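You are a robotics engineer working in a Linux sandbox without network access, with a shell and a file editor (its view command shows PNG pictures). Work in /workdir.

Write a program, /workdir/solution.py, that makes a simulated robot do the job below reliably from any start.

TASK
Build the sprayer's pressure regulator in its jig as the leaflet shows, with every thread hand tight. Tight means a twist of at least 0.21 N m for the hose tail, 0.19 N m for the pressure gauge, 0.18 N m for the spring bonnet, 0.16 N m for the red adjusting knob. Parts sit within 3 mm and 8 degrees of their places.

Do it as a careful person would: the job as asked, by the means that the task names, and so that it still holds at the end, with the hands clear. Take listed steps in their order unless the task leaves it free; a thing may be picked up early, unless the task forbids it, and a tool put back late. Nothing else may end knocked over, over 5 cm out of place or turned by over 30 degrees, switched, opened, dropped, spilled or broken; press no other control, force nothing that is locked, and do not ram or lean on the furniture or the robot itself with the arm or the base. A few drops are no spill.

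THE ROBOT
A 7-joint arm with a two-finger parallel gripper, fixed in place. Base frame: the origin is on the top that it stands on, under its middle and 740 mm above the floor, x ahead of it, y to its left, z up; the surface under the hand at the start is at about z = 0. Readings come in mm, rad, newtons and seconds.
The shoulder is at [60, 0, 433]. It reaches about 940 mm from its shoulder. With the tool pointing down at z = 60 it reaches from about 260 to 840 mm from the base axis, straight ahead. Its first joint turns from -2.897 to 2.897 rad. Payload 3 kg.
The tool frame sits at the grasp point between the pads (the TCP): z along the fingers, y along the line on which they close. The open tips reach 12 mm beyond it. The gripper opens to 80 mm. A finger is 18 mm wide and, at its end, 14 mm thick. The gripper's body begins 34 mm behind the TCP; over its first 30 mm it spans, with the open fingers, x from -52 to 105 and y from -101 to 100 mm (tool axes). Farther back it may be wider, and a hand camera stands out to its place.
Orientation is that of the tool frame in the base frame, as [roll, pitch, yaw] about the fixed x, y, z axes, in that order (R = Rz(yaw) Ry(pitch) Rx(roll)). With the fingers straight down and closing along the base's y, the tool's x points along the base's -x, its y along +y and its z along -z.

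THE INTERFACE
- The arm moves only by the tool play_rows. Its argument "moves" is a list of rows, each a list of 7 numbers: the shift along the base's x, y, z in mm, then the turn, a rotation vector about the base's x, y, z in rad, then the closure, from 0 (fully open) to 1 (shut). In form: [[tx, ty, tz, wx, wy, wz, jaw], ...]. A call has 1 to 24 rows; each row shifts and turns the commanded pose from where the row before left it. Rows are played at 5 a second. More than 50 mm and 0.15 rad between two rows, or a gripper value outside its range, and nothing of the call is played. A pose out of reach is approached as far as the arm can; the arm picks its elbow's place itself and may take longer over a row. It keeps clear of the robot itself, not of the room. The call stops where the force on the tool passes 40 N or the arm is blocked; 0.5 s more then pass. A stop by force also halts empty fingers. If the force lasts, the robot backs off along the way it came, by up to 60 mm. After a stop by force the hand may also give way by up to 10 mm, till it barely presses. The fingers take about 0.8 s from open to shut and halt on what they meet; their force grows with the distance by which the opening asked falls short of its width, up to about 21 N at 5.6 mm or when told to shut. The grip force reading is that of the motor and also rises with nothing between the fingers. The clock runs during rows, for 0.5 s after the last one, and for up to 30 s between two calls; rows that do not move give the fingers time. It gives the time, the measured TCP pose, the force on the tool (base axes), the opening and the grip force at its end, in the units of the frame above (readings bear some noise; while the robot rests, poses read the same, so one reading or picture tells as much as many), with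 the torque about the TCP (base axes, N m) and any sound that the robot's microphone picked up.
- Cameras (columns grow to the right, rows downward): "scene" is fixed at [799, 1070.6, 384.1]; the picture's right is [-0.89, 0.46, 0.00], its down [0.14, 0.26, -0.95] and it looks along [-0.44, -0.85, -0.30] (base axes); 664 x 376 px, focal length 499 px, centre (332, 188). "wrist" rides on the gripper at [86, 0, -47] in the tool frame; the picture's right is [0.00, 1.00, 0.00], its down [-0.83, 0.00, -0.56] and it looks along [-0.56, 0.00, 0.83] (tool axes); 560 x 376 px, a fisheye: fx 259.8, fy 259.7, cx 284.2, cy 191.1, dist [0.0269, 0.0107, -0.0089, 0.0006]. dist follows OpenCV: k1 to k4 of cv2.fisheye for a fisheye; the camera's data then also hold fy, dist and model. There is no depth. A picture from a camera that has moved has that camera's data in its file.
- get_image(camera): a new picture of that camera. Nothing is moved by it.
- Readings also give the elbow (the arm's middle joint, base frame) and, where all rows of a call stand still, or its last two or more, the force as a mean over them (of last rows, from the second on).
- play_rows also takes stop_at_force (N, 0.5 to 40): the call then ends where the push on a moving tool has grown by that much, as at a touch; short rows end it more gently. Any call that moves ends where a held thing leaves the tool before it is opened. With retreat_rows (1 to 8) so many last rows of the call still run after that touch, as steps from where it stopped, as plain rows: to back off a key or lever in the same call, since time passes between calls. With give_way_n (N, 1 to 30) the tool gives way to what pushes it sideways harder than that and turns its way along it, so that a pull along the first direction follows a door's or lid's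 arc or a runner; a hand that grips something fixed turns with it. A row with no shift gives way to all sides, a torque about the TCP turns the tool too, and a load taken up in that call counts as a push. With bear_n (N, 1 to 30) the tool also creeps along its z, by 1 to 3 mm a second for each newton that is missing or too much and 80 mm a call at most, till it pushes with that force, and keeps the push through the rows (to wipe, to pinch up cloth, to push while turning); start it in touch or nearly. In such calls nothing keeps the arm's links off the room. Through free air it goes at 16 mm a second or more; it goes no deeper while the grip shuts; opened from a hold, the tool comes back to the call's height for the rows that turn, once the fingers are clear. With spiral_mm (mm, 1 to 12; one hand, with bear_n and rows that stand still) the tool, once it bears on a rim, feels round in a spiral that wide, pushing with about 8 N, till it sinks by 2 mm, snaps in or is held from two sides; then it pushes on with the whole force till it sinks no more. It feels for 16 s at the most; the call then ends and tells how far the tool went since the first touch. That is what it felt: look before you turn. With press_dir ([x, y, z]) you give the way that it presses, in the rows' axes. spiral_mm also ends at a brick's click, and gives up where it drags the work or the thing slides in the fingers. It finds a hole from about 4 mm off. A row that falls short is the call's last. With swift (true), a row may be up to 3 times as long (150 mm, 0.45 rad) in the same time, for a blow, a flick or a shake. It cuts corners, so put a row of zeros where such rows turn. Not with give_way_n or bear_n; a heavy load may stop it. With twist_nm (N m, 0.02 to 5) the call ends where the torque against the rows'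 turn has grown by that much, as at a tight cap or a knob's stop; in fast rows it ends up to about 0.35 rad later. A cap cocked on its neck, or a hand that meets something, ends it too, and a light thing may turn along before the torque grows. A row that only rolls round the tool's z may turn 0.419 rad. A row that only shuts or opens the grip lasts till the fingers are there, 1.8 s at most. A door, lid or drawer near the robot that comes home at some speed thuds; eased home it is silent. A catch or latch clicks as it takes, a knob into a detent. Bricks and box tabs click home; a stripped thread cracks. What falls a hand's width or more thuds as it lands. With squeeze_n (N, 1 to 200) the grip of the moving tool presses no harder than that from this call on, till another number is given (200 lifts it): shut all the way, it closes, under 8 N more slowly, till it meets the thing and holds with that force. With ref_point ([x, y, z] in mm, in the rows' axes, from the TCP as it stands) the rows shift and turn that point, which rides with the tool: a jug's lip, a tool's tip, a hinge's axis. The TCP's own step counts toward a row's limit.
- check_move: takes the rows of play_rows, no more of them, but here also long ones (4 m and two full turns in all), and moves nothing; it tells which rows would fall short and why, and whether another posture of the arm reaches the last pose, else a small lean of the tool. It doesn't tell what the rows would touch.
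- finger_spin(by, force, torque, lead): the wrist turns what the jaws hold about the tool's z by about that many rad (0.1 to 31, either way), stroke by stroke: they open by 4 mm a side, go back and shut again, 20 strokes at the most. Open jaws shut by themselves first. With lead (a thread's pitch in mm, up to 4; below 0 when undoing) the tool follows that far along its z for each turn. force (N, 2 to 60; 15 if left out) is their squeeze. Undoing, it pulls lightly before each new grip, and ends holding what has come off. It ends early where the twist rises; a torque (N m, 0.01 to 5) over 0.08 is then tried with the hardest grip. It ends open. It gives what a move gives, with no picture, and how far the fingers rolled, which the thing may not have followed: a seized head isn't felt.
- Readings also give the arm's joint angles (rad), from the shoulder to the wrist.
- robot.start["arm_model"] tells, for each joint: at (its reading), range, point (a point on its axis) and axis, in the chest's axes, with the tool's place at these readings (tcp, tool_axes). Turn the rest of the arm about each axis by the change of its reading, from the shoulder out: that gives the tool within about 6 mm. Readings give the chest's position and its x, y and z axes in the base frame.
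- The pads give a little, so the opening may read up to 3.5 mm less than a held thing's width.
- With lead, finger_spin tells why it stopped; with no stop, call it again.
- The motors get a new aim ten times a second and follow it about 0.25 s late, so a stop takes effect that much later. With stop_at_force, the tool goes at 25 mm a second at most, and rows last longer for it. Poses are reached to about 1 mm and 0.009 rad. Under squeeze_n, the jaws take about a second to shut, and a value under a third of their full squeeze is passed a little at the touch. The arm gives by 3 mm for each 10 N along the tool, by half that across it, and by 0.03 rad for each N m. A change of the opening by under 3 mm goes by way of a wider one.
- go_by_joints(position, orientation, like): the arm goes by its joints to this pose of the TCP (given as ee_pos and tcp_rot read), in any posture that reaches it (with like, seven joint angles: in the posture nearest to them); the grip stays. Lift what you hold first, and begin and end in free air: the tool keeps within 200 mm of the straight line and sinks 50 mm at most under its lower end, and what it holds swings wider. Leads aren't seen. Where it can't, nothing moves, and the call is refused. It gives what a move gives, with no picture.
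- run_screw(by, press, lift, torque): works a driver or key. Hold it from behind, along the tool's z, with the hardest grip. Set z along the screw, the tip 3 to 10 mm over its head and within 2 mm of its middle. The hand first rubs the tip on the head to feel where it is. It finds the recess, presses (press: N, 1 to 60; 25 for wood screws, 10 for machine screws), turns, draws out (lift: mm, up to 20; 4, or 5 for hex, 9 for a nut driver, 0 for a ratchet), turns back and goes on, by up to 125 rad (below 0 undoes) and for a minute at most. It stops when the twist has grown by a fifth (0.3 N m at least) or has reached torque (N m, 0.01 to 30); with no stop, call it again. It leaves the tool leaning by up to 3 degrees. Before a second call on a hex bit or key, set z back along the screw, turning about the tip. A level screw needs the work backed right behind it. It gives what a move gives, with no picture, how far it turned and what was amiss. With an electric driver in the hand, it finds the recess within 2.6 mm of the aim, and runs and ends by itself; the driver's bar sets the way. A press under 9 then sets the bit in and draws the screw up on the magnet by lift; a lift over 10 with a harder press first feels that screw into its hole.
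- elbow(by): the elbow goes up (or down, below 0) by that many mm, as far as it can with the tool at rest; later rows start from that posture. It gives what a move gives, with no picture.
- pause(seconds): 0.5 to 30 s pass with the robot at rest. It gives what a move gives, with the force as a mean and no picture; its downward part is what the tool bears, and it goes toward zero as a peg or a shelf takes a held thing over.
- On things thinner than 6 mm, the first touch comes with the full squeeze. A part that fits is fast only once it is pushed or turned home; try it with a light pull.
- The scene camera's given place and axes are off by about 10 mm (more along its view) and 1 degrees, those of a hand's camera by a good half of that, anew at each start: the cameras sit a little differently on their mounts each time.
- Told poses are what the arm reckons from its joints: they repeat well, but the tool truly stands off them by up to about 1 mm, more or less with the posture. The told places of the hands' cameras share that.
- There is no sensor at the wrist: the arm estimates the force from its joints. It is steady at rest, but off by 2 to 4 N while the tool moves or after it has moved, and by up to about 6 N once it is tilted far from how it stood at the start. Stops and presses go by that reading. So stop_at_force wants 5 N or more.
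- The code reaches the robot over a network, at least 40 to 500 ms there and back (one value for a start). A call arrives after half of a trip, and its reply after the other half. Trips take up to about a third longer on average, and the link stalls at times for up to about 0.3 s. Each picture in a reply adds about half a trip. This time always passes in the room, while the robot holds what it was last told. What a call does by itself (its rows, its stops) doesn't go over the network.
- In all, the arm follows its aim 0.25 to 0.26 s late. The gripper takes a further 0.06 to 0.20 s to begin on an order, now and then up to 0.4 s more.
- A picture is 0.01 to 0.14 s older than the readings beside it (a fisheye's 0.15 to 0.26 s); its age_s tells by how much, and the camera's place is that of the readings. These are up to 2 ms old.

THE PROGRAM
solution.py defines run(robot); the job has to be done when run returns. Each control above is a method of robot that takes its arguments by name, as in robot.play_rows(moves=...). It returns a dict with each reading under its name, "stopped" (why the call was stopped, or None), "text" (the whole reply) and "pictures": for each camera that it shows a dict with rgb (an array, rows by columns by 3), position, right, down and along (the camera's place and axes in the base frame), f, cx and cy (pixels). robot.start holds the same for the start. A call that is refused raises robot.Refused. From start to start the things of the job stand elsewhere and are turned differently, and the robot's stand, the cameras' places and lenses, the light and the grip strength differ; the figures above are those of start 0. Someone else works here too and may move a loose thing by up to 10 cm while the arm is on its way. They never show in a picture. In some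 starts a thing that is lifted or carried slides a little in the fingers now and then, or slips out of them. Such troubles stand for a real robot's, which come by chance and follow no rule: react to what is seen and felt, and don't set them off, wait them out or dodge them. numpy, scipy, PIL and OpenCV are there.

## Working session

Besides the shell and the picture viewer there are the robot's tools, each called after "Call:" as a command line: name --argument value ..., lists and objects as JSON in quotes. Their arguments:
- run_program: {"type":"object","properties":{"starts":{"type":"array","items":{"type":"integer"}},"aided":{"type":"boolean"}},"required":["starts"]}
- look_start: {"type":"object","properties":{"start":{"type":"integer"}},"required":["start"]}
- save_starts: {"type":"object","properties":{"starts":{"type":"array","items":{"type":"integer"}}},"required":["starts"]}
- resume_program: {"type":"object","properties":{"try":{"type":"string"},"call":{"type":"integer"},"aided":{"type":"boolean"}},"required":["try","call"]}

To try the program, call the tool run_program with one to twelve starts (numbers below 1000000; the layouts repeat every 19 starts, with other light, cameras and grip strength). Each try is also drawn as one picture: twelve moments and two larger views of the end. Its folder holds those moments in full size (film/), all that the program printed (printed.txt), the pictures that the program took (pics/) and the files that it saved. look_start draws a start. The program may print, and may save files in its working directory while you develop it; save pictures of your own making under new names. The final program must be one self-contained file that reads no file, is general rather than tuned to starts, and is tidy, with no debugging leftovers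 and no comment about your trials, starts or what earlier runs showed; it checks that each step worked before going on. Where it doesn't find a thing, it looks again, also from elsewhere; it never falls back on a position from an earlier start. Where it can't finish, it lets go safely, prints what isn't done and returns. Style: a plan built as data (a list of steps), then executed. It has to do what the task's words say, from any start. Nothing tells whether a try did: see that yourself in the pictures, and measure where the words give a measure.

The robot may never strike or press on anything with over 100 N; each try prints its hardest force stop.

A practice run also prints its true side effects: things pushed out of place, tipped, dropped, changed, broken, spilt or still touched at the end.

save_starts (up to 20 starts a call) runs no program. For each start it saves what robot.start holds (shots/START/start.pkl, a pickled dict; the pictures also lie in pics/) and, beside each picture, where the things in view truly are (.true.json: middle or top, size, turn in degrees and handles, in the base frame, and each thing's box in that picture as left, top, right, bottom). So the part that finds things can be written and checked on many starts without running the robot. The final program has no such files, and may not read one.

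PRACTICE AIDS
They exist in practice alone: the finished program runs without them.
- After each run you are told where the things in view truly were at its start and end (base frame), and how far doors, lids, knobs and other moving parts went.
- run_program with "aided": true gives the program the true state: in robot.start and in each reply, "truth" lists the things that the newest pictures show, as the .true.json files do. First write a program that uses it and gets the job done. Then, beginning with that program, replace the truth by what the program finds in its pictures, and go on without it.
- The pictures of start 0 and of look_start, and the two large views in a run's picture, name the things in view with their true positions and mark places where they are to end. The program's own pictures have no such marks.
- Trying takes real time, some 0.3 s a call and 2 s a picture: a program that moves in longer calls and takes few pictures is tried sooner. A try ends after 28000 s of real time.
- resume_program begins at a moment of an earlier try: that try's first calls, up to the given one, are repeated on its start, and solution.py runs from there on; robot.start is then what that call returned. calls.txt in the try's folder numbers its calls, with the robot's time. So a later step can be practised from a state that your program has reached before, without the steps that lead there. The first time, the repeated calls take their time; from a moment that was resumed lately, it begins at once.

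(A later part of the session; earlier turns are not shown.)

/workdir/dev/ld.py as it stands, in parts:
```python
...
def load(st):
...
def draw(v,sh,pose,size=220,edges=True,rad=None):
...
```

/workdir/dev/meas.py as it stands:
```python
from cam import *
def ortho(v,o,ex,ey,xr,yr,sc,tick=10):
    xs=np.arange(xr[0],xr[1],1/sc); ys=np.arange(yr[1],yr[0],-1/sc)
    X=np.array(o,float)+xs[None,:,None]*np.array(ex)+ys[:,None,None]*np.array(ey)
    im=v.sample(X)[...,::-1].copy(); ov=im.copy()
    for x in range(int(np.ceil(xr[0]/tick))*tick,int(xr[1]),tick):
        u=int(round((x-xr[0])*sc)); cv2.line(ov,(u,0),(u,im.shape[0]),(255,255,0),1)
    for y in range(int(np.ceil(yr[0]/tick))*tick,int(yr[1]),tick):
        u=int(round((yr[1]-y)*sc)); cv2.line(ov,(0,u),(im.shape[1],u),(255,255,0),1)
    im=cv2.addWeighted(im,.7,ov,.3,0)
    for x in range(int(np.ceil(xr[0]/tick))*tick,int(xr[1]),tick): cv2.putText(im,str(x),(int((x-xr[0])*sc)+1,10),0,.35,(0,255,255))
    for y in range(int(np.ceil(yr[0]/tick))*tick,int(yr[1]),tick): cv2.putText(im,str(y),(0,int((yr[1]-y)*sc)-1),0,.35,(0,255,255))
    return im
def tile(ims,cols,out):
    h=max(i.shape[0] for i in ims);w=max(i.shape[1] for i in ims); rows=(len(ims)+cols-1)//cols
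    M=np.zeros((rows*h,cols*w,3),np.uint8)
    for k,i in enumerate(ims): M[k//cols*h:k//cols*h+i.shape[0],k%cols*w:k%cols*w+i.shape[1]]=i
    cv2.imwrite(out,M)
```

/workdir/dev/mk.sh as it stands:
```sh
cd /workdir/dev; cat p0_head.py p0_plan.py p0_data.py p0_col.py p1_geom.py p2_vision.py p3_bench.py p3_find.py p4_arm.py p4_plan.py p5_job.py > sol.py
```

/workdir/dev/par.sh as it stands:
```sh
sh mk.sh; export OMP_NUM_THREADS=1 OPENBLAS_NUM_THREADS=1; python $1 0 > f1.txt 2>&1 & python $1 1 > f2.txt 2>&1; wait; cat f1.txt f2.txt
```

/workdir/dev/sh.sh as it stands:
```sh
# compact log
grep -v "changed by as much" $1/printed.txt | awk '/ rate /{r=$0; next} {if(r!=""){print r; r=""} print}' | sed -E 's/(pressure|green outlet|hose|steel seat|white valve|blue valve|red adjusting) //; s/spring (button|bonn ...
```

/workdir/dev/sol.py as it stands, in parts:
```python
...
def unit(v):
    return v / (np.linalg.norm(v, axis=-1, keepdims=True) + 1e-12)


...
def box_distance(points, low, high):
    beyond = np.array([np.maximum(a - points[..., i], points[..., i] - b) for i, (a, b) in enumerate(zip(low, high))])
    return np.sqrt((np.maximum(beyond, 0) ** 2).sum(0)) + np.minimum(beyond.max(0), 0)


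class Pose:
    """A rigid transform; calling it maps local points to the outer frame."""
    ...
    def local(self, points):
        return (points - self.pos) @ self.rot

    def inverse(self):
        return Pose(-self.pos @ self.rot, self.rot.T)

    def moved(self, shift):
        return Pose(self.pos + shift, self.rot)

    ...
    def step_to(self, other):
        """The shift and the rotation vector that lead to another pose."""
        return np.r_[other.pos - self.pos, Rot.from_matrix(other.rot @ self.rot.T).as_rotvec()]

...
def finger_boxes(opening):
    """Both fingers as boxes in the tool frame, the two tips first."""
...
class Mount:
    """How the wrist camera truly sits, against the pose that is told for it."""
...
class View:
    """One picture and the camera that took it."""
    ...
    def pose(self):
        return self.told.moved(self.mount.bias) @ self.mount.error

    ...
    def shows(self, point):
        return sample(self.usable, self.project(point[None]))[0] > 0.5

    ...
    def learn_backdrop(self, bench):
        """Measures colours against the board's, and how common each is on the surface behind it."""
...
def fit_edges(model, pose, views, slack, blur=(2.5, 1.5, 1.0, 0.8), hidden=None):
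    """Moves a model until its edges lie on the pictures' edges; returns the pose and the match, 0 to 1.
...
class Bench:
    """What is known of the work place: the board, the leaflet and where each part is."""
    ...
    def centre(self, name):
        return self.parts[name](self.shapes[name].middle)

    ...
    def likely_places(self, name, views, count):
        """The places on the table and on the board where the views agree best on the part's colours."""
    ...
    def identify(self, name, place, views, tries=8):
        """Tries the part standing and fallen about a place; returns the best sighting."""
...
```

View /workdir/runs/010_start20/film.png

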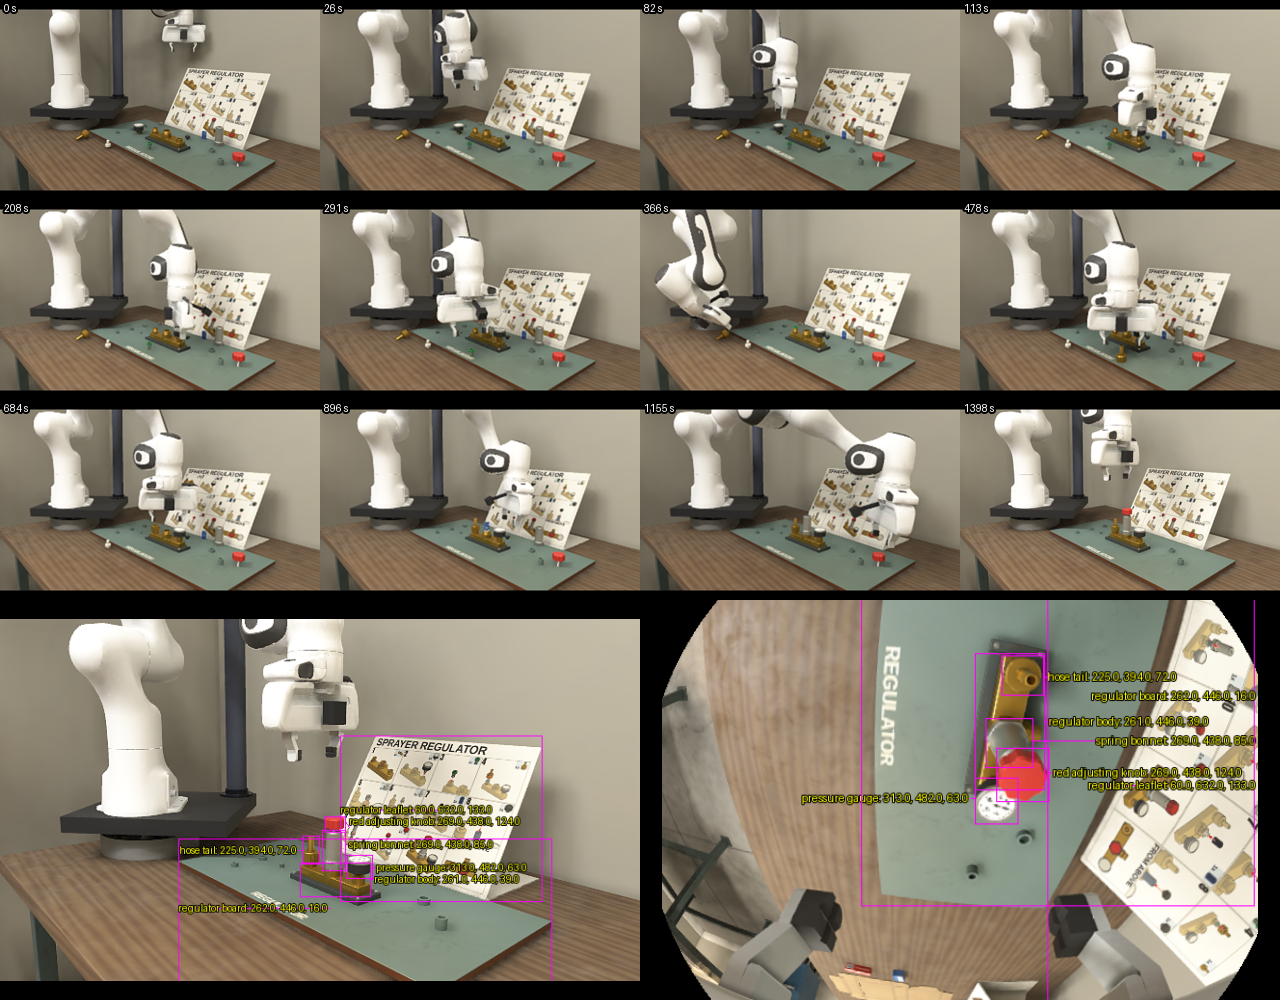

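```bash
cd /workdir/dev; cat >> ld.py <<'E'
def log(run):
    f=open(glob.glob('../runs/%s*/log.pkl'%run if '_' not in run else '../runs/%s/log.pkl'%run)[0],'rb'); L=[]
    while True:
        try: L.append(pickle.load(f))
        except EOFError: return L
_B=[]
def state(e,learn=True):
    if not _B: _B.append(Bench(Pose()))
    B=_B[0]; B.board=Pose(*e['board']); B.leaflet=e['leaflet']; B.parts={n:Pose(*p) for n,p in e['parts'].items()}; B.fitted=e['fitted']
    m=Mount(); m.error=Pose(*e['mount'][0]); m.bias=e['mount'][1]; v=View(e['pic'],m,Pose(e['p'],e['R']),e['w'])
    if learn: v.learn_backdrop(B)
    return B,v
E
cat > q.py <<'E'
from ld import *
ims=[]
for run in ('010_start35','010_start32','010_start20'):
    L=log(run)
    for i,e in enumerate(L):
        if e['holding']:
            B,v=state(e,0); ims.append(draw(v,B.shapes[e['holding']],v.tool@Pose(*e['held']),160,True,B.shapes[e['holding']].reach+10))
tile(ims,10,'../m0.png')
E
python q.py; cd ../runs; for r in 010_start42 010_start20 010_start29 010_start45; do echo $r; sh ../dev/sh.sh $r | grep -E "Trying|finger_spin|REFUSED|play_rows|\*" ; done
```

```text
010_start42
 #72 finger_spin [271.0, 437.9, 75.9] F [-1.1, -1.1, 1.1] w 61.8 fingers rolled: 19.72 | strokes: 7
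 #73 finger_spin [271.6, 437.9, 75.1] F [-1.0, -0.5, 0.0] w 61.8 fingers rolled: 5.27 | strokes: 4 | stopped: the twist at the wrist rose to the torque asked for
 #162 finger_spin [271.1, 561.8, 70.6] F [-0.9, -0.2, 0.5] w 46.5 fingers rolled: 19.54 | strokes: 7
 #163 finger_spin [270.7, 561.6, 71.1] F [-1.6, -1.6, 0.3] w 47.1 fingers rolled: 3.03 | strokes: 4 | stopped: the twist at the wrist rose to the torque asked for
 #379 finger_spin [270.1, 499.3, 106.2] F [-1.8, 0.6, -0.2] w 43.8 fingers rolled: 19.54 | strokes: 7
 #380 finger_spin [270.6, 499.6, 105.5] F [-1.2, 2.0, 0.1] w 43.2 fingers rolled: 5.44 | strokes: 5 | stopped: the twist at the wrist rose to the torque asked for
 #434 finger_spin [270.6, 500.4, 141.0] F [-0.3, 0.7, 0.7] w 52.5 fingers rolled: 19.54 | strokes: 7
 #435 finger_spin [270.5, 500.1, 137.0] F [-2.0, 0.8, 0.2] w 52.2 fingers rolled: 15.70 | strokes: 6
 #436 finger_spin [270.8, 499.8, 136.1] F [-0.6, 1.0, 0.1] w 52.5 fingers rolled: 1.95 | strokes: 3 | stopped: the twist at the wrist rose to the torque asked for
010_start20
 #76 finger_spin [312.8, 482.6, 76.1] F [-0.8, -1.0, -0.3] w 63.1 fingers rolled: 19.54 | strokes: 7
 #77 finger_spin [313.3, 482.9, 74.7] F [-1.6, -1.1, -1.0] w 63.0 fingers rolled: 5.44 | strokes: 4 | stopped: the twist at the wrist rose to the torque asked for
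#154 v41 next_transfer tail* tilt 109>90 lean 44>25 w 31/43 tcp [-6.34 0. 24.96] to [143. -93. 29.]
#179 v47 next_transfer tail* tilt 109>23 lean -28>58 w 31/43 tcp [-3.46 0. 16.54] to [98. -119. 20.] [22s]
 #247 finger_spin [224.6, 394.7, 68.3] F [-2.3, -2.6, -1.1] w 46.4 fingers rolled: 19.12 | strokes: 9 | stopped: the twist at the wrist rose to the torque asked for
 #330 play_rows [270.2, 437.9, 80.0] F [-2.0, 2.5, 0.0] w 8.5 the tool went since the first touch: [1.0, -1.3, 0.4] | stopped in row 8: it sank and bears again, or is held from two sides; the commande
 #373 play_rows [272.3, 442.8, 94.1] F [-1.1, 1.3, 2.8] w 17.2 the tool went since the first touch: [-0.1, -0.3, -11.1] | stopped in row 8: it sank and bears again, or is held from two sides; the comm
Trying again, as the spring did not go in.
 #511 finger_spin [269.2, 438.9, 106.3] F [-0.3, -0.7, 1.0] w 44.7 fingers rolled: 19.54 | strokes: 7
 #512 finger_spin [269.4, 438.6, 105.1] F [-0.1, 0.6, -0.2] w 44.7 fingers rolled: 5.58 | strokes: 4 | stopped: the twist at the wrist rose to the torque asked for
 #573 finger_spin [268.8, 438.7, 140.6] F [-1.7, 0.0, 0.3] w 52.4 fingers rolled: 19.54 | strokes: 7
 #574 finger_spin [268.9, 438.9, 135.6] F [-2.1, -1.9, 0.0] w 53.2 fingers rolled: 15.70 | strokes: 6
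 #575 finger_spin [269.0, 438.6, 135.1] F [-0.4, -1.1, 0.8] w 52.6 fingers rolled: 2.35 | strokes: 3 | stopped: the twist at the wrist rose to the torque asked for
010_start29
 #76 finger_spin [462.4, 269.0, 74.2] F [-0.1, 0.4, -0.6] w 63.2 fingers rolled: 19.72 | strokes: 7
 #77 finger_spin [462.7, 269.6, 73.2] F [-0.7, -0.4, -0.7] w 62.6 fingers rolled: 5.00 | strokes: 4 | stopped: the twist at the wrist rose to the torque asked for
#133 v35 next_transfer tail* tilt 63>90 lean -12>15 w 31/43 tcp [-3.38 0. 13.91] to [-304. 90. 29.]
#167 v41 next_transfer tail* tilt 89>11 lean -20>57 w 31/43 tcp [-3.26 0. 17.27] to [240. -115. 17.]
 #235 finger_spin [337.5, 269.6, 67.4] F [-2.1, -0.1, -0.5] w 47.1 fingers rolled: 19.54 | strokes: 8 | stopped: the twist at the wrist rose to the torque asked for
 #458 finger_spin [399.9, 269.3, 103.8] F [-1.9, 0.1, -1.3] w 44.0 fingers rolled: 19.72 | strokes: 7
 #459 finger_spin [399.3, 270.0, 102.7] F [-1.2, 0.3, -0.4] w 44.0 fingers rolled: 5.00 | strokes: 5 | stopped: the twist at the wrist rose to the torque asked for
 #519 finger_spin [399.9, 269.4, 140.3] F [-0.9, -0.3, -0.5] w 51.8 fingers rolled: 19.72 | strokes: 7
 #520 finger_spin [399.7, 270.3, 135.7] F [-2.2, -1.2, -0.2] w 51.5 fingers rolled: 15.70 | strokes: 6
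 #521 finger_spin [399.6, 269.4, 135.2] F [-0.3, -1.3, -0.6] w 51.5 fingers rolled: 1.93 | strokes: 3 | stopped: the twist at the wrist rose to the torque asked for
010_start45
 #162 finger_spin [241.8, 552.9, 75.9] F [-0.5, -0.8, -0.7] w 63.1 fingers rolled: 19.54 | strokes: 7
 #163 finger_spin [241.9, 552.9, 74.4] F [-0.5, -0.3, 0.5] w 62.3 fingers rolled: 5.42 | strokes: 4 | stopped: the twist at the wrist rose to the torque asked for
 #200 play_rows [154.0, 463.7, 71.0] F [-0.4, 0.8, 0.4] w 16.7 the tool went since the first touch: [-1.0, -1.7, 0.2] | stopped in row 8: it sank and bears again, or is held from two sides; the comman
 #243 play_rows [154.3, 465.0, 71.9] F [-2.8, 1.7, -0.7] w 29.3 the tool went since the first touch: [-0.4, -0.8, 0.1] | stopped in row 8: it sank and bears again, or is held from two sides; the comma
 #263 finger_spin [154.2, 464.7, 69.1] F [-1.1, 0.1, 0.1] w 47.5 fingers rolled: 19.72 | strokes: 7
 #264 finger_spin [153.9, 465.9, 67.8] F [-0.3, 1.0, -0.8] w 46.7 fingers rolled: 4.83 | strokes: 7 | stopped: the twist at the wrist rose to the torque asked for
 #478 finger_spin [197.9, 510.4, 104.9] F [-1.0, 0.9, 0.0] w 44.5 fingers rolled: 19.54 | strokes: 7
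 #479 finger_spin [198.8, 509.7, 103.9] F [-0.6, 0.2, 0.6] w 44.1 fingers rolled: 5.55 | strokes: 4 | stopped: the twist at the wrist rose to the torque asked for
 #545 finger_spin [198.3, 509.2, 141.4] F [0.2, -0.2, 0.1] w 52.1 fingers rolled: 19.54 | strokes: 7
 #546 finger_spin [198.3, 508.9, 138.1] F [-0.2, 0.1, -0.6] w 52.8 fingers rolled: 15.70 | strokes: 6
 #547 finger_spin [198.1, 509.2, 137.1] F [-0.8, -0.7, -0.3] w 52.4 fingers rolled: 2.33 | strokes: 3 | stopped: the twist at the wrist rose to the torque asked for
```

View /workdir/m0.png

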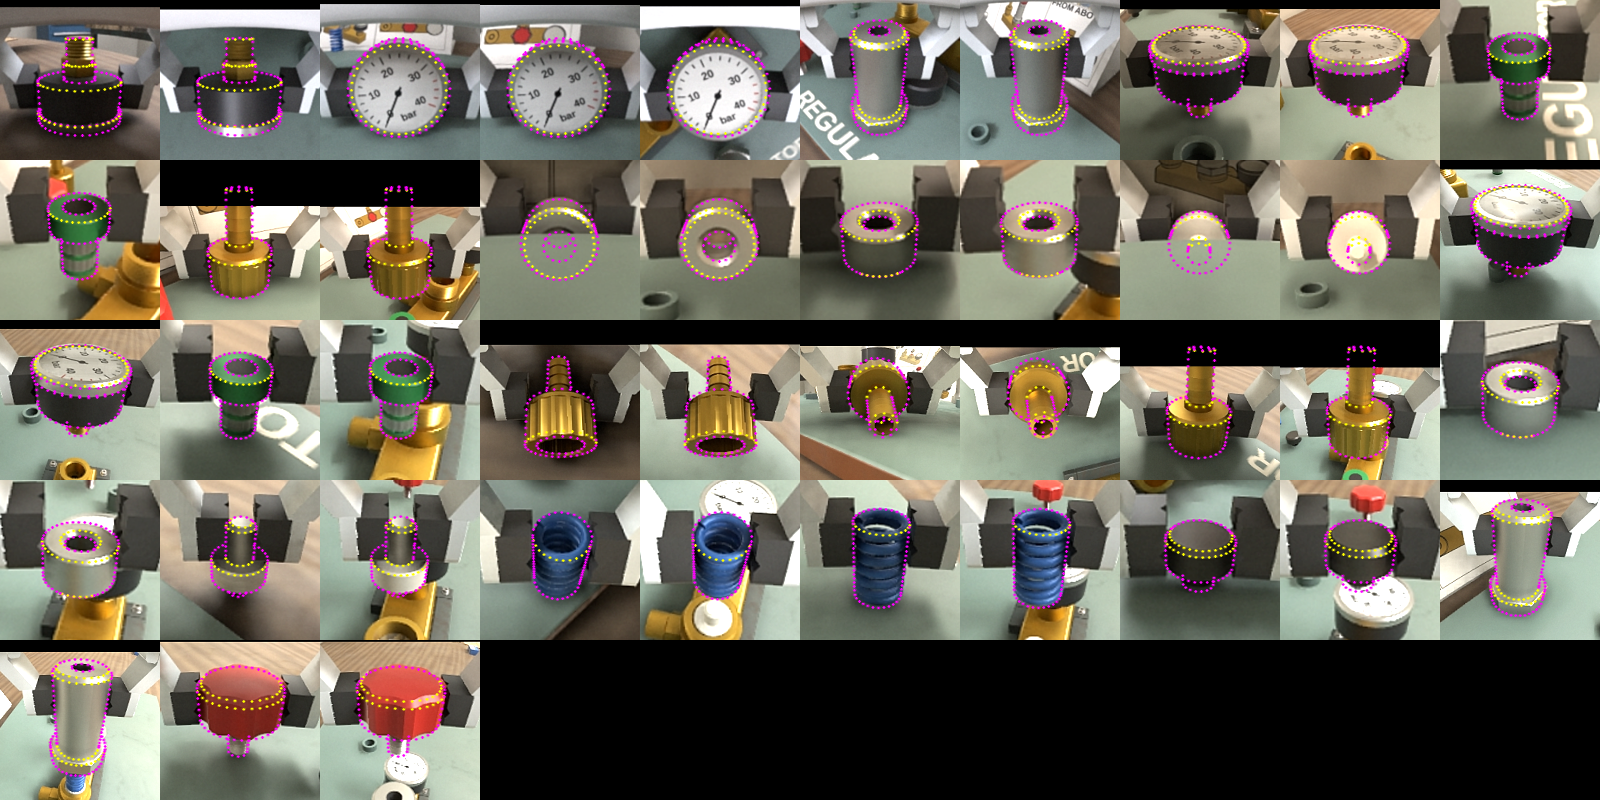

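```bash
cd /workdir/runs; sh ../dev/sh.sh 010_start45 | sed -n 12,58p | grep -v finger_spin; echo; sh ../dev/sh.sh 010_start20 | grep -A24 "ring is fitted" | head -26
```

```text
 button at [42.3 61.2 22.1] tilt 0 (err [0.5 1.1 0.5] T 0) [172s]
#42 v14 identify gauge 0.44 at [255.9 -97.2 33.3] tilt 0 (err [-0.5 0.2 -0.3] T 0)
#93 v31 identify gauge 0.44 at [255.9 -97. 33.4] tilt 0 (err [-0.7 0.3 -0.2] T 0)
 #97 go_by_joints [99.2, 241.7, 170.2] F [-1.6, 0.2, 0.7] w 80.2 POSTURE off 0.16
#126 v42 identify gauge 0.47 at [255.8 -97.1 33.4] tilt 0 (err [-0.6 0.1 -0.2] T 0)
#126 v42 next_transfer gauge tilt 0>0 lean 0>0 w 42/54 tcp [0. 0. 32.] to [62. -10. 48.]
#129 v43 rate gauge 0.52 at [256.2 -96.8 33.4] tilt 0 (err [-0.6 0.6 -0.1] T 0)
#136 v44 seen_in_hand w 41.0 d [-0.6 0.36 0.92 -0. 0.96 -0. ] at [255.7 -97.3 33.4] tilt 0 (err [-0.6 0.9 -0.2] T 0)
#140 v45 seen_in_hand w 41.0 d [0.24 0.37 -0.02 -0. -0.1 0. ] at [62. -10. 112.7] tilt 0 (err [-0.3 0.7 0.1] T 0)
#142 v45 insert foot [61.8 -10.1 48.15]
#154 v48 rate gauge 0.15 at [61.6 -10.3 77.9] tilt 3 (err [-0.4 0.3 10.3] T 0)
#154 v48 inspect gauge 48.09 (want 48)
#174 v51 rate gauge 0.11 at [61.5 -10.9 75.4] tilt 5 (err [-0.1 0.7 12.8] T 0)
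#174 v51 inspect gauge 42.43 (want 43)
The gauge is fitted.
 #181 go_by_joints [142.3, 295.3, 95.0] F [-1.0, 0.7, 0.2] w 80.2 POSTURE off 0.22
#183 v54 identify strainer 0.85 at [-195.7 -118.3 25.1] tilt 1 (err [0. 0.9 -0.4] T 0)
#183 v54 next_transfer strainer tilt 0>0 lean 0>0 w 18/30 tcp [0. 0. 26.] to [-62. -10. 48.]
 #184 go_by_joints [136.2, 294.8, 85.2] F [0.7, 0.1, 0.3] w 80.2 POSTURE off 0.19
#186 v55 rate strainer 0.84 at [-196. -117.9 25.1] tilt 0 (err [-0.5 1. -0.4] T 0)
#191 v56 seen_in_hand w 16.7 d [-2.21 -0. 0.6 -0. -0.5 0. ] at [-195.7 -118.3 25.1] tilt 0 (err [0.1 0.9 -0.4] T 0)
#195 v57 seen_in_hand w 16.7 d [-1.47 0.62 0.38 -0. -0.51 -0. ] at [-62.3 -10.2 104.8] tilt 0 (err [-0. 0.7 0.3] T 0)
 #200 play_rows [154.0, 463.7, 71.0] F [-0.4, 0.8, 0.4] w 16.7 the tool went since the first touch: [-1.0, -1.7, 0.2] | stopped in row 8: it sank and bears again, or is held from two sides; the comman
#200 v57 insert foot [-63.95 -11.27 43.86] [15s]
 #210 go_by_joints [150.4, 461.3, 120.0] F [-1.1, 0.8, -1.7] w 79.8 POSTURE off 0.12
#212 v60 rate strainer 0.09 at [-59.6 -10.7 63.4] tilt 0 (err [2.2 3.2 9.8] T 0)
#212 v60 inspect strainer 41.82 (want 42)
The strainer is fitted.
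#221 v63 identify tail 0.85 at [-150. 16. 37.9] tilt 0 (err [-0.5 1.2 0.4] T 0)
#221 v63 next_transfer tail tilt 0>0 lean 0>0 w 31/43 tcp [0. 0. 18.] to [-62. -10. 53.]
#224 v64 rate tail 0.83 at [-150.4 15.9 37.9] tilt 0 (err [-0.8 0.8 0.4] T 0)
#234 v65 seen_in_hand w 29.6 d [-0.91 0.03 -0.19 0. -1.6 0. ] at [-150.2 15.9 37.9] tilt 0 (err [-0.7 0. 0.4] T 0)
#238 v66 seen_in_hand w 29.6 d [-0.89 0.37 -0.97 0. -1.76 0. ] at [-62.4 -10.2 121.6] tilt 0 (err [-0.1 0.7 0.1] T 0)
 #243 play_rows [154.3, 465.0, 71.9] F [-2.8, 1.7, -0.7] w 29.3 the tool went since the first touch: [-0.4, -0.8, 0.1] | stopped in row 8: it sank and bears again, or is held from two sides; the comma
#243 v66 insert foot [-62.48 -10.4 53.7 ] [18s]
#255 v69 rate tail 0.15 at [-62. -10.6 87.5] tilt 2 (err [0.4 0.6 11. ] T 0)
#255 v69 inspect tail 53.02 (want 53)
#275 v72 rate tail 0.13 at [-61.9 -10.2 82.3] tilt 2 (err [0.3 0.9 10.7] T 0)
#275 v72 inspect tail 47.76 (want 48)
The tail is fitted.
#284 v75 identify ring 0.64 at [-18. 80.8 19.7] tilt 0 (err [-0.1 0.4 0.1] T 0)
#284 v75 next_transfer ring tilt 0>0 lean 0>0 w 20/32 tcp [0. 0. 18.] to [0. -10. 60.]
#287 v76 rate ring 0.57 at [-17.6 80.9 19.7] tilt 0 (err [0.1 0.7 0.1] T 0)

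The ring is fitted.
#311 v74 identify poppet 0.87 at [-126.8 -174. 15. ] tilt 0 (err [0.2 0.1 0.8] T 0)
#311 v74 next_transfer poppet tilt 0>0 lean 0>0 w 10/22 tcp [0. 0. 30.] to [0. -10. 49.]
 #312 go_by_joints [294.8, 233.3, 76.3] F [-2.4, -0.9, 0.5] w 80.0 POSTURE off 0.14
#314 v75 rate poppet 0.69 at [-127.2 -174.1 15. ] tilt 0 (err [0. -0.3 0.7] T 0)
#324 v76 seen_in_hand w 8.4 d [-0.67 -0.09 -0.73 -0. -4.04 0. ] at [-127. -174.2 15. ] tilt 0 (err [0.2 0.8 0.8] T 0)
#328 v77 seen_in_hand w 8.4 d [-0.86 -0.19 -0.57 0. -3.83 0. ] at [0. -9.9 108.6] tilt 0 (err [-0.3 0.7 1.4] T 0)
 #330 play_rows [270.2, 437.9, 80.0] F [-2.0, 2.5, 0.0] w 8.5 the tool went since the first touch: [1.0, -1.3, 0.4] | stopped in row 8: it sank and bears again, or is held from two sides; the commande
#330 v77 insert foot [0.35 -11.33 49.62] [15s]
#342 v80 rate poppet 0.44 at [-0.1 -9.8 70.5] tilt 8 (err [-1.5 0.7 7.2] T 0)
#342 v80 inspect poppet 49.06 (want 49)
The poppet is fitted.
#352 v83 identify spring 0.86 at [53.1 136.1 28.6] tilt 0 (err [-0.2 0.5 0.3] T 0)
#352 v83 next_transfer spring tilt 0>0 lean 28>28 w 18/30 tcp [0. 0. 27.] to [0. -11. 65.]
#356 v84 rate spring 0.79 at [53.1 136.1 28.6] tilt 0 (err [-0.2 0.5 0.3] T 0)
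#363 v85 seen_in_hand w 17.2 d [-4.34 -0.22 3.61 -0. 5.83 -0. ] at [52.9 136.3 28.6] tilt 0 (err [-0.5 0.5 0.3] T 0)
#368 v86 seen_in_hand w 17.2 d [0.02 -0.33 -0.33 0. -1.04 -0. ] at [0.5 -11. 124.3] tilt 0 (err [-0.3 0.4 0. ] T 0)
 #373 play_rows [272.3, 442.8, 94.1] F [-1.1, 1.3, 2.8] w 17.2 the tool went since the first touch: [-0.1, -0.3, -11.1] | stopped in row 8: it sank and bears again, or is held from two sides; the comm
Trying again, as the spring did not go in.
#390 v89 identify spring 0.92 at [161.7 -109.3 28.6] tilt 0 (err [0.2 0.1 0.3] T 0)
#390 v89 next_transfer spring tilt 0>0 lean 0>0 w 18/30 tcp [0. 0. 27.] to [0. -11. 65.]
#393 v90 rate spring 0.86 at [162.2 -109.7 28.6] tilt 0 (err [0.9 0.1 0.3] T 0)
#400 v91 seen_in_hand w 17.2 d [-1.02 -0.54 0.62 -0. 4.86 0. ] at [161.7 -109.3 28.6] tilt 0 (err [0.2 0.1 0.3] T 0)
#405 v92 seen_in_hand w 17.2 d [-1.07 -0.39 0.84 0. 4.69 -0. ] at [0.2 -11.1 125.1] tilt 0 (err [-0.4 0. -0.2] T 0)
#406 v92 insert foot [0.68 -11.06 64.73]
--
```

```bash
cd /workdir/runs; grep -E "#(199|198|242|241) " 010_start45/printed.txt | cut -c1-130; grep -E "#(329|372) " 010_start20/printed.txt | cut -c1-130; sed -n 195,201p 010_start45/calls.txt | cut -c1-200; grep -h "changed by" 010_start{42,29}/printed.txt | cut -c1-105
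```

```text
   #199 play_rows t=412 [154.9, 465.7, 82.7] F [-0.4, -0.3, 0.0] w 16.7 stopped in row 22: the force on the tool changed by as muc
   #242 play_rows t=477 [154.8, 465.9, 74.9] F [-0.1, 0.0, 0.4] w 29.3 stopped in row 24: the force on the tool changed by as much
   #329 play_rows t=735 [269.2, 439.0, 85.4] F [-1.0, -1.3, -0.9] w 8.4 stopped in row 21: the force on the tool changed by as muc
   #372 play_rows t=811 [272.4, 442.5, 105.7] F [-1.3, -0.6, -0.8] w 17.2 stopped in row 18: the force on the tool changed by as m
195 405.0 s get_image
196 405.8 s play_rows
197 406.6 s play_rows
198 407.4 s play_rows
199 412.4 s play_rows
200 421.5 s play_rows
201 422.9 s play_rows
   #55 play_rows t=116 [270.5, 438.0, 81.3] F [0.8, -2.0, 1.0] w 40.5 stopped in row 24: the force on the
   #145 play_rows t=366 [270.5, 562.2, 73.8] F [-1.2, 1.0, 0.0] w 29.4 stopped in row 24: the force on th
   #244 play_rows t=628 [270.3, 500.7, 79.7] F [-1.4, -0.4, 1.2] w 8.4 stopped in row 24: the force on th
   #283 play_rows t=689 [267.7, 496.8, 93.1] F [-1.5, -2.4, 1.1] w 17.1 stopped in row 24: the force on t
   #359 play_rows t=809 [270.2, 499.7, 110.7] F [-2.2, -2.1, 1.3] w 28.5 stopped in row 5: the force on t
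   #414 play_rows t=1003 [270.4, 499.9, 146.1] F [-1.9, -0.2, 1.8] w 33.6 stopped in row 1: the force on 
   #59 play_rows t=108 [461.8, 270.0, 80.3] F [-0.7, 0.9, 1.0] w 40.6 stopped in row 24: the force on the
   #185 play_rows t=406 [640.5, 163.5, 34.1] F [-2.4, -0.9, -0.6] w 30.1 stopped in row 16: the force on 
   #218 play_rows t=454 [338.0, 270.2, 71.8] F [-1.8, -1.1, 0.3] w 29.8 stopped in row 24: the force on t
   #278 play_rows t=610 [399.9, 270.0, 80.2] F [-2.0, -1.0, 0.2] w 18.6 stopped in row 24: the force on t
   #317 play_rows t=662 [399.8, 270.4, 79.1] F [-0.3, -0.2, 0.1] w 8.4 stopped in row 24: the force on th
   #357 play_rows t=718 [400.0, 270.2, 92.1] F [-1.0, 0.7, 1.6] w 17.1 stopped in row 24: the force on th
   #438 play_rows t=832 [400.2, 270.0, 110.9] F [-1.1, -0.2, -0.4] w 28.5 stopped in row 5: the force on 
   #501 play_rows t=1025 [399.7, 269.3, 145.1] F [-0.8, -0.6, 0.1] w 33.2 stopped in row 24: the force on
```

```bash
cd /workdir/dev; cat > t7.py <<'E'
from ld import *
rng=np.random.default_rng(0)
def inhand(B,v,name,held):
    sh=B.shapes[name]; x,y,z=v.tool.rot.T
    v.usable=np.pad(np.ones((372,556),np.float32),2)
    boxes=finger_boxes(v.opening+1.5)
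    def hidden(P,eye):
        Q=v.tool.local(P+np.geomspace(1,30,8)[:,None,None]*unit(eye-P))
        return np.min([box_distance(Q,*b).min(0) for b in boxes],0)<0
    sl=np.array([np.r_[x,0,0,0],np.r_[z,0,0,0],np.r_[0,0,0,.03*y],np.r_[y,0,0,0]])
    p=v.tool@held
    stay=fit_edges(sh,p,[v],sl*[[.3],[.3],[.5],[.4]],(1.5,1,.8),hidden=hidden)
    F=[fit_edges(sh,p.moved(k*unit(.48*x+.88*z)),[v],sl*[[S],[S],[S],[.4]],hidden=hidden) for k in (0,2,-2,4,-4,6,-6,9)]
    b=max(F,key=lambda f:f[1]-.01*np.linalg.norm(f[0](sh.middle)-p(sh.middle)))
    return v.tool.inverse()@stay[0],stay[1],v.tool.inverse()@b[0],b[1]
S=1.
for run in sorted(glob.glob('../runs/010_*'))[int(sys.argv[1])::2]:
    L=log(run.split('/')[-1])
    for i,e in enumerate(L):
        if e['holding'] and L[i-1]['holding']:
            B,v=state(e,0); h=Pose(*e['held']); n=e['holding']; s,qs,m,qm=inhand(B,v,n,h); f=lambda a:'%4.1f %4.1f %3.0f'%tuple((h.step_to(a)*[1,1,1,57,57,57])[[0,2,4]])
            out='%s %s p%3.0f stay %.2f [%s] best %+.2f [%s]'%(run[-2:],n.split()[-1][:3],180-np.degrees(h.tilt),qs,f(s),qm-qs,f(m))
            for d in ([0,0,-3],[3,0,0]):
                s,qs,m,qm=inhand(B,v,n,h.moved(d)); out+=' | %+.2f [%s]'%(qm-qs,f(m))
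            print(out)
E
sh par.sh t7.py | sort -k2,3
```

```text
20 bon p  0 stay 0.56 [-0.2 -0.1  -0] best +0.02 [-0.9 -0.1  -0] | +0.15 [-0.4 -0.3  -0] | +0.22 [ 0.1 -0.4  -0]
29 bon p  0 stay 0.54 [-0.1 -0.3   0] best +0.01 [-0.5 -0.4  -0] | +0.15 [ 0.2 -0.6  -0] | +0.16 [ 0.8 -0.8   0]
35 bon p  0 stay 0.49 [-0.1 -0.2   0] best +0.02 [-0.6 -0.2  -0] | +0.17 [-0.1 -0.6  -0] | +0.13 [ 0.5 -1.0  -0]
42 bon p  0 stay 0.50 [-0.1 -0.2   0] best +0.01 [-0.4 -0.3  -0] | +0.17 [-0.0 -0.7  -0] | +0.16 [ 0.7 -0.8  -0]
45 bon p  0 stay 0.57 [-0.3 -0.3  -0] best +0.01 [-0.6 -0.3  -0] | +0.16 [-0.4 -0.5  -1] | +0.20 [-0.1 -0.7  -1]
20 but p  0 stay 0.41 [-0.1 -0.1   0] best +0.03 [-0.5 -0.1  -0] | +0.22 [ 0.5 -0.6   0] | +0.19 [ 1.5 -1.2   0]
29 but p  0 stay 0.46 [ 0.1  0.2  -0] best +0.03 [-0.2  0.5  -0] | +0.18 [ 0.9 -0.4  -0] | +0.06 [ 2.1 -0.6   0]
42 but p  0 stay 0.51 [-0.2 -0.2  -0] best +0.03 [-0.7 -0.1  -0] | +0.22 [ 0.4 -0.9  -0] | +0.28 [ 1.4 -1.4   0]
45 but p  0 stay 0.44 [-0.2 -0.3  -0] best +0.03 [-0.5 -0.5  -0] | +0.19 [ 0.9 -1.2   0] | +0.21 [ 1.8 -1.6   0]
20 gau p  0 stay 0.54 [ 0.0 -0.2   0] best +0.00 [ 0.3 -0.3   0] | +0.34 [ 0.7 -0.6   0] | +0.21 [ 1.0 -0.8   0]
29 gau p  1 stay 0.58 [ 0.0  0.1  -0] best +0.00 [ 0.2  0.2  -0] | +0.36 [ 0.7 -0.1   0] | +0.13 [ 1.2 -0.3   0]
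32 gau p  0 stay 0.55 [ 0.0 -0.2  -0] best +0.01 [ 0.4 -0.4  -0] | +0.36 [ 0.8 -0.9  -0] | +0.12 [ 1.3 -1.0  -0]
35 gau p 74 stay 0.35 [ 0.1  0.1  -1] best +0.10 [ 0.9  1.7   1] | +0.24 [ 1.4  0.9   0] | +0.02 [ 1.9  0.5   0]
42 gau p  0 stay 0.60 [-0.1 -0.1  -0] best -0.00 [-0.1 -0.0  -0] | +0.32 [ 0.5 -0.5   0] | +0.13 [ 1.0 -0.8   0]
45 gau p  0 stay 0.56 [ 0.0  0.0  -0] best +0.01 [ 0.2 -0.2  -0] | +0.34 [ 0.9 -0.3   0] | +0.11 [ 1.3 -0.5   0]
35 gau p160 stay 0.44 [ 0.7  0.1  -1] best +0.04 [ 1.5 -0.5  -2] | +0.17 [ 2.2 -1.2  -2] | +0.10 [ 2.7 -1.7  -2]
20 kno p  0 stay 0.40 [-0.2 -0.4  -0] best +0.03 [-0.0 -0.8  -0] | +0.19 [ 0.7 -1.2  -0] | +0.25 [ 1.4 -1.6   0]
29 kno p  0 stay 0.43 [-0.1 -0.2   0] best +0.02 [-0.2 -0.4   0] | +0.25 [ 0.7 -0.9   0] | +0.17 [ 1.9 -1.2   1]
42 kno p  0 stay 0.52 [-0.1 -0.2   0] best +0.01 [-0.5 -0.1   0] | +0.22 [ 0.4 -0.5   1] | +0.26 [ 1.1 -0.9   1]
45 kno p 32 stay 0.33 [-0.1 -0.2  -0] best +0.08 [-0.3 -0.8  -2] | +0.15 [ 0.3 -1.2  -2] | +0.13 [ 2.5 -1.6   0]
20 pop p  0 stay 0.46 [-0.1 -0.0  -0] best +0.02 [-0.5  0.1  -1] | +0.24 [ 0.3 -0.8  -1] | +0.28 [ 1.0 -1.4  -1]
29 pop p  1 stay 0.48 [-0.0  0.0  -0] best +0.00 [-0.2  0.0  -0] | +0.30 [ 0.6 -0.4  -0] | +0.28 [ 1.3 -1.0  -0]
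42 pop p  0 stay 0.49 [-0.2 -0.2  -0] best +0.03 [-0.6 -0.3  -0] | +0.26 [ 0.2 -0.8  -0] | +0.28 [ 0.9 -1.4  -1]
45 pop p  0 stay 0.49 [-0.2 -0.1  -0] best -0.00 [-0.5 -0.1  -1] | +0.24 [ 0.3 -0.9  -1] | +0.23 [ 1.0 -1.5  -1]
32 pop p104 stay 0.53 [-0.1 -0.1   0] best +0.00 [-0.3 -0.1   1] | +0.39 [ 0.5 -0.7   1] | +0.29 [ 1.2 -1.2   1]
20 rin p  0 stay 0.55 [ 0.1  0.0   0] best +0.01 [ 0.2  0.0   1] | +0.36 [ 1.0 -0.5   1] | +0.17 [ 1.7 -1.1   1]
29 rin p  0 stay 0.45 [-0.0 -0.1   0] best +0.01 [ 0.2 -0.4   0] | +0.30 [ 1.2 -1.1   1] | +0.25 [ 2.0 -1.7   1]
32 rin p  0 stay 0.49 [ 0.0 -0.0   0] best +0.01 [ 0.3 -0.1   1] | +0.32 [ 1.0 -0.5   1] | +0.13 [ 1.9 -1.2   1]
42 rin p  0 stay 0.40 [-0.1 -0.1   0] best +0.00 [-0.1 -0.1   0] | +0.23 [ 1.1 -1.3   1] | +0.25 [ 1.9 -1.9   1]
45 rin p  0 stay 0.51 [-0.0 -0.1   0] best +0.01 [ 0.2 -0.5   1] | +0.26 [ 1.0 -0.9   1] | +0.23 [ 1.6 -1.2   1]
32 rin p104 stay 0.48 [-0.0 -0.1  -0] best +0.01 [ 0.2 -0.4  -0] | +0.34 [ 0.8 -0.7   0] | +0.22 [ 1.4 -1.1   0]
20 spr p  0 stay 0.58 [-0.2 -0.1  -0] best +0.01 [-0.6  0.1  -0] | +0.16 [ 0.0 -0.4  -1] | +0.18 [ 0.8 -0.7  -1]
20 spr p 28 stay 0.58 [-0.0 -0.0  -0] best +0.00 [-0.0 -0.1  -0] | +0.31 [ 0.8 -0.6  -1] | +0.19 [ 1.5 -1.2  -1]
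29 spr p  0 stay 0.48 [-0.2  0.0  -0] best +0.03 [-1.0  0.3  -1] | +0.06 [ 0.8 -2.5   0] | +0.08 [ 1.5 -3.1  -0]
42 spr p  0 stay 0.60 [-0.3 -0.2  -0] best +0.06 [-1.2 -0.1  -1] | +0.15 [-0.4 -0.7  -2] | +0.22 [ 0.4 -1.2  -2]
45 spr p 20 stay 0.59 [-0.0  0.0  -0] best +0.01 [-0.1  0.1  -1] | +0.26 [ 0.7 -0.6  -1] | +0.16 [ 1.5 -1.0  -2]
20 str p  0 stay 0.60 [-0.1 -0.0  -0] best +0.02 [-0.5  0.3  -0] | +0.29 [ 0.3 -0.4  -0] | +0.14 [ 1.2 -0.8   0]
29 str p  0 stay 0.65 [-0.2 -0.3   0] best +0.01 [-0.5 -0.3  -0] | +0.20 [ 0.4 -0.7   0] | +0.30 [ 1.2 -1.4   0]
32 str p  0 stay 0.64 [-0.1 -0.0  -0] best +0.01 [-0.5  0.1  -0] | +0.34 [ 0.4 -0.3  -0] | +0.12 [ 1.3 -0.8   0]
42 str p  0 stay 0.64 [-0.1  0.0  -0] best +0.01 [-0.4  0.3  -0] | +0.29 [ 0.5 -0.4  -0] | +0.17 [ 1.2 -0.5   1]
45 str p  0 stay 0.58 [-0.2 -0.2   0] best +0.02 [-0.6 -0.1  -0] | +0.29 [ 0.3 -0.8  -0] | +0.28 [ 1.2 -1.2   0]
20 tai p  0 stay 0.42 [-0.1 -0.0  -0] best +0.01 [-0.2 -0.1  -1] | +0.20 [ 0.4 -0.5  -1] | +0.13 [ 1.2 -1.1  -1]
20 tai p 65 stay 0.53 [-0.0  0.4  -0] best +0.02 [-0.3  0.7  -1] | +0.30 [ 0.1  0.3  -1] | +0.16 [ 0.5  0.1  -0]
20 tai p 81 stay 0.38 [ 0.4  0.7   0] best +0.13 [ 0.7  1.5   1] | +0.31 [ 1.4  1.2   1] | +0.05 [ 2.0  0.9   1]
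29 tai p  0 stay 0.51 [ 0.0  0.0  -0] best +0.01 [-0.3  0.3  -1] | +0.22 [ 0.5 -0.3  -1] | +0.18 [ 1.2 -0.7  -1]
29 tai p 69 stay 0.47 [ 0.3  0.3  -0] best +0.08 [ 0.7  0.5  -0] | +0.34 [ 1.6 -0.0  -0] | +0.04 [ 2.2 -0.2  -0]
29 tai p 75 stay 0.54 [ 0.0  0.0   0] best +0.01 [-0.1  0.2   1] | +0.34 [ 0.4 -0.2   1] | +0.22 [ 1.0 -0.6   0]
32 tai p  0 stay 0.39 [-0.0  0.1  -0] best +0.02 [-0.0  0.0  -1] | +0.18 [ 0.8 -0.4  -1] | +0.14 [ 1.7 -1.1  -1]
42 tai p  0 stay 0.57 [-0.5 -0.4  -0] best +0.04 [-0.9 -0.5  -1] | +0.12 [-0.4 -0.8  -1] | +0.30 [ 0.0 -1.1  -1]
45 tai p  0 stay 0.39 [-0.5 -0.4  -1] best +0.07 [-0.7 -0.9  -1] | +0.12 [-0.2 -1.1  -1] | +0.15 [ 0.9 -2.0  -1]
```

```bash
cd /workdir/dev; cat > t8.py <<'E'
from ld import *
import re
R={}
for run in sorted(glob.glob('../runs/010_*'))[int(sys.argv[1])::2]:
    L=log(run.split('/')[-1]); done={}
    for l in open(run+'/printed.txt'):
        m=re.match(r'#\d+ t=\d+ v(\d+) identify (.*?) (-?\d\.\d\d) ',l)
        if not m: continue
        k,n=int(m[1]),m[2]; done[n]=done.get(n,0)+1
        if done[n]>1: continue
        V=[state(e)[1] for e in L[k-3:k]]; B=state(L[k-1],0)[0]
        s=B.identify(n,B.centre(n),V); B.parts['x']=s.pose; B.shapes['x']=B.shapes[n]; del B.parts[n]
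        P=[p for p in B.likely_places(n,V,12) if sum(v.shows(p) for v in V)>1][:4]
        F=[B.identify(n,p,V,12) for p in P]; f=max(F)
        print(n.split()[-1],run[-2:],'%.2f'%s.rating,'false',' '.join('%.2f'%f.rating for f in sorted(F)[::-1]),B.board.local(f.pose.pos).round(),'%.0f'%np.degrees(f.pose.tilt))
E
sh par.sh t8.py | sort
```

```text
bonnet 20 0.60 false 0.21 -0.01 -0.02 -0.03 [-24. -45.  68.] 129
bonnet 29 0.64 false 0.07 0.03 0.01 -0.26 [120. -38.  55.] 114
bonnet 42 0.63 false 0.15 0.06 0.04 -0.28 [ -5. 143.  30.] 48
bonnet 45 0.60 false 0.14 -0.00 -0.03 -0.41 [ 33. -57.  80.] 180
button 20 0.85 false 0.33 0.25 0.22 -1.44 [116. 146.  17.] 45
button 29 0.91 false 0.28 0.25 0.15 -0.40 [-299.  -68.   23.] 85
button 42 0.85 false 0.24 0.12 0.08 0.03 [-84.   3.  43.] 180
button 45 0.83 false 0.30 0.25 0.25 -1.25 [ 15. -42.  37.] 93
gauge 20 0.54 false 0.17 0.16 0.11 -0.06 [-292.  -50.   51.] 116
gauge 29 0.53 false 0.20 0.15 0.11 -1.01 [  99. -387.    2.] 37
gauge 32 0.55 false 0.07 -1.11 -1.17 -1.19 [-80.  17.  81.] 180
gauge 35 0.58 false 0.12 -0.03 -0.05 -0.10 [  41. -133.   14.] 0
gauge 42 0.69 false 0.17 0.14 0.10 -1.15 [ 232. -245.   39.] 180
gauge 45 0.44 false 0.20 0.18 0.13 0.01 [ 123. -404.   36.] 112
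knob 20 0.57 false 0.06 0.04 -0.05 -1.56 [ 52. 167.  17.] 51
knob 29 0.66 false 0.67 0.05 -0.03 -1.35 [113. -73.  14.] 0
knob 42 0.65 false 0.06 -0.02 -0.06 -1.18 [-21.  41.  42.] 57
knob 45 0.67 false 0.67 -0.03 -0.04 -0.95 [  6. -62.  14.] 0
poppet 20 0.87 false 0.16 0.15 0.02 -0.05 [-137.  146.   14.] 0
poppet 29 0.73 false 0.07 0.06 0.05 -0.95 [ 287. -154.   23.] 89
poppet 32 0.79 false -0.01 -0.16 -1.12 -1.42 [-197.  179.    2.] 34
poppet 42 0.96 false 0.36 0.17 0.04 -0.01 [-131. -108.   28.] 107
poppet 45 0.86 false 0.19 0.07 -0.03 -0.04 [ 334. -107.    8.] 90
ring 20 0.77 false 0.29 0.20 0.17 0.15 [-134. -139.   28.] 77
ring 29 0.67 false 0.41 0.39 0.12 0.09 [-290.   -7.   19.] 35
ring 32 0.78 false 0.16 0.16 0.11 -0.14 [37. 92. 27.] 85
ring 42 0.64 false 0.12 0.10 0.03 -0.05 [-214.   75.   29.] 134
ring 45 0.64 false 0.29 0.26 0.19 -1.35 [ 61. -45.  39.] 113
spring 20 0.86 false 0.86 -0.01 -0.01 [ 53. 136.  14.] 0
spring 29 0.95 false 0.10 [  4. -43.  27.] 0
spring 42 0.93 false 0.93 [-97. 136.  14.] 0
spring 45 0.94 false 0.94 0.14 [107.  -3.  14.] 0
strainer 20 -0.21 false 0.89 0.41 0.11 0.07 [  51. -124.   14.] 0
strainer 29 0.93 false 0.22 0.16 0.11 0.09 [122.  61.  30.] 114
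strainer 32 0.81 false 0.20 0.06 0.03 0.03 [128.  32.  30.] 108
strainer 42 0.88 false 0.15 0.14 0.11 -1.18 [143.  66.  22.] 96
strainer 45 0.84 false 0.06 0.06 0.03 0.02 [-318. -137.   14.] 0
tail 20 0.68 false 0.41 -0.07 [-272. -200.   14.] 73
tail 29 0.69 false 0.70 0.18 -0.19 -0.25 [-99. 153.  13.] 63
tail 32 0.79 false 0.20 0.10 -0.05 -0.38 [14. 10. 53.] 75
tail 42 0.85 false 0.11 [ 12. -16.  42.] 0
tail 45 0.85 false 0.85 0.17 0.16 -0.57 [-150.   16.   14.] 0
```

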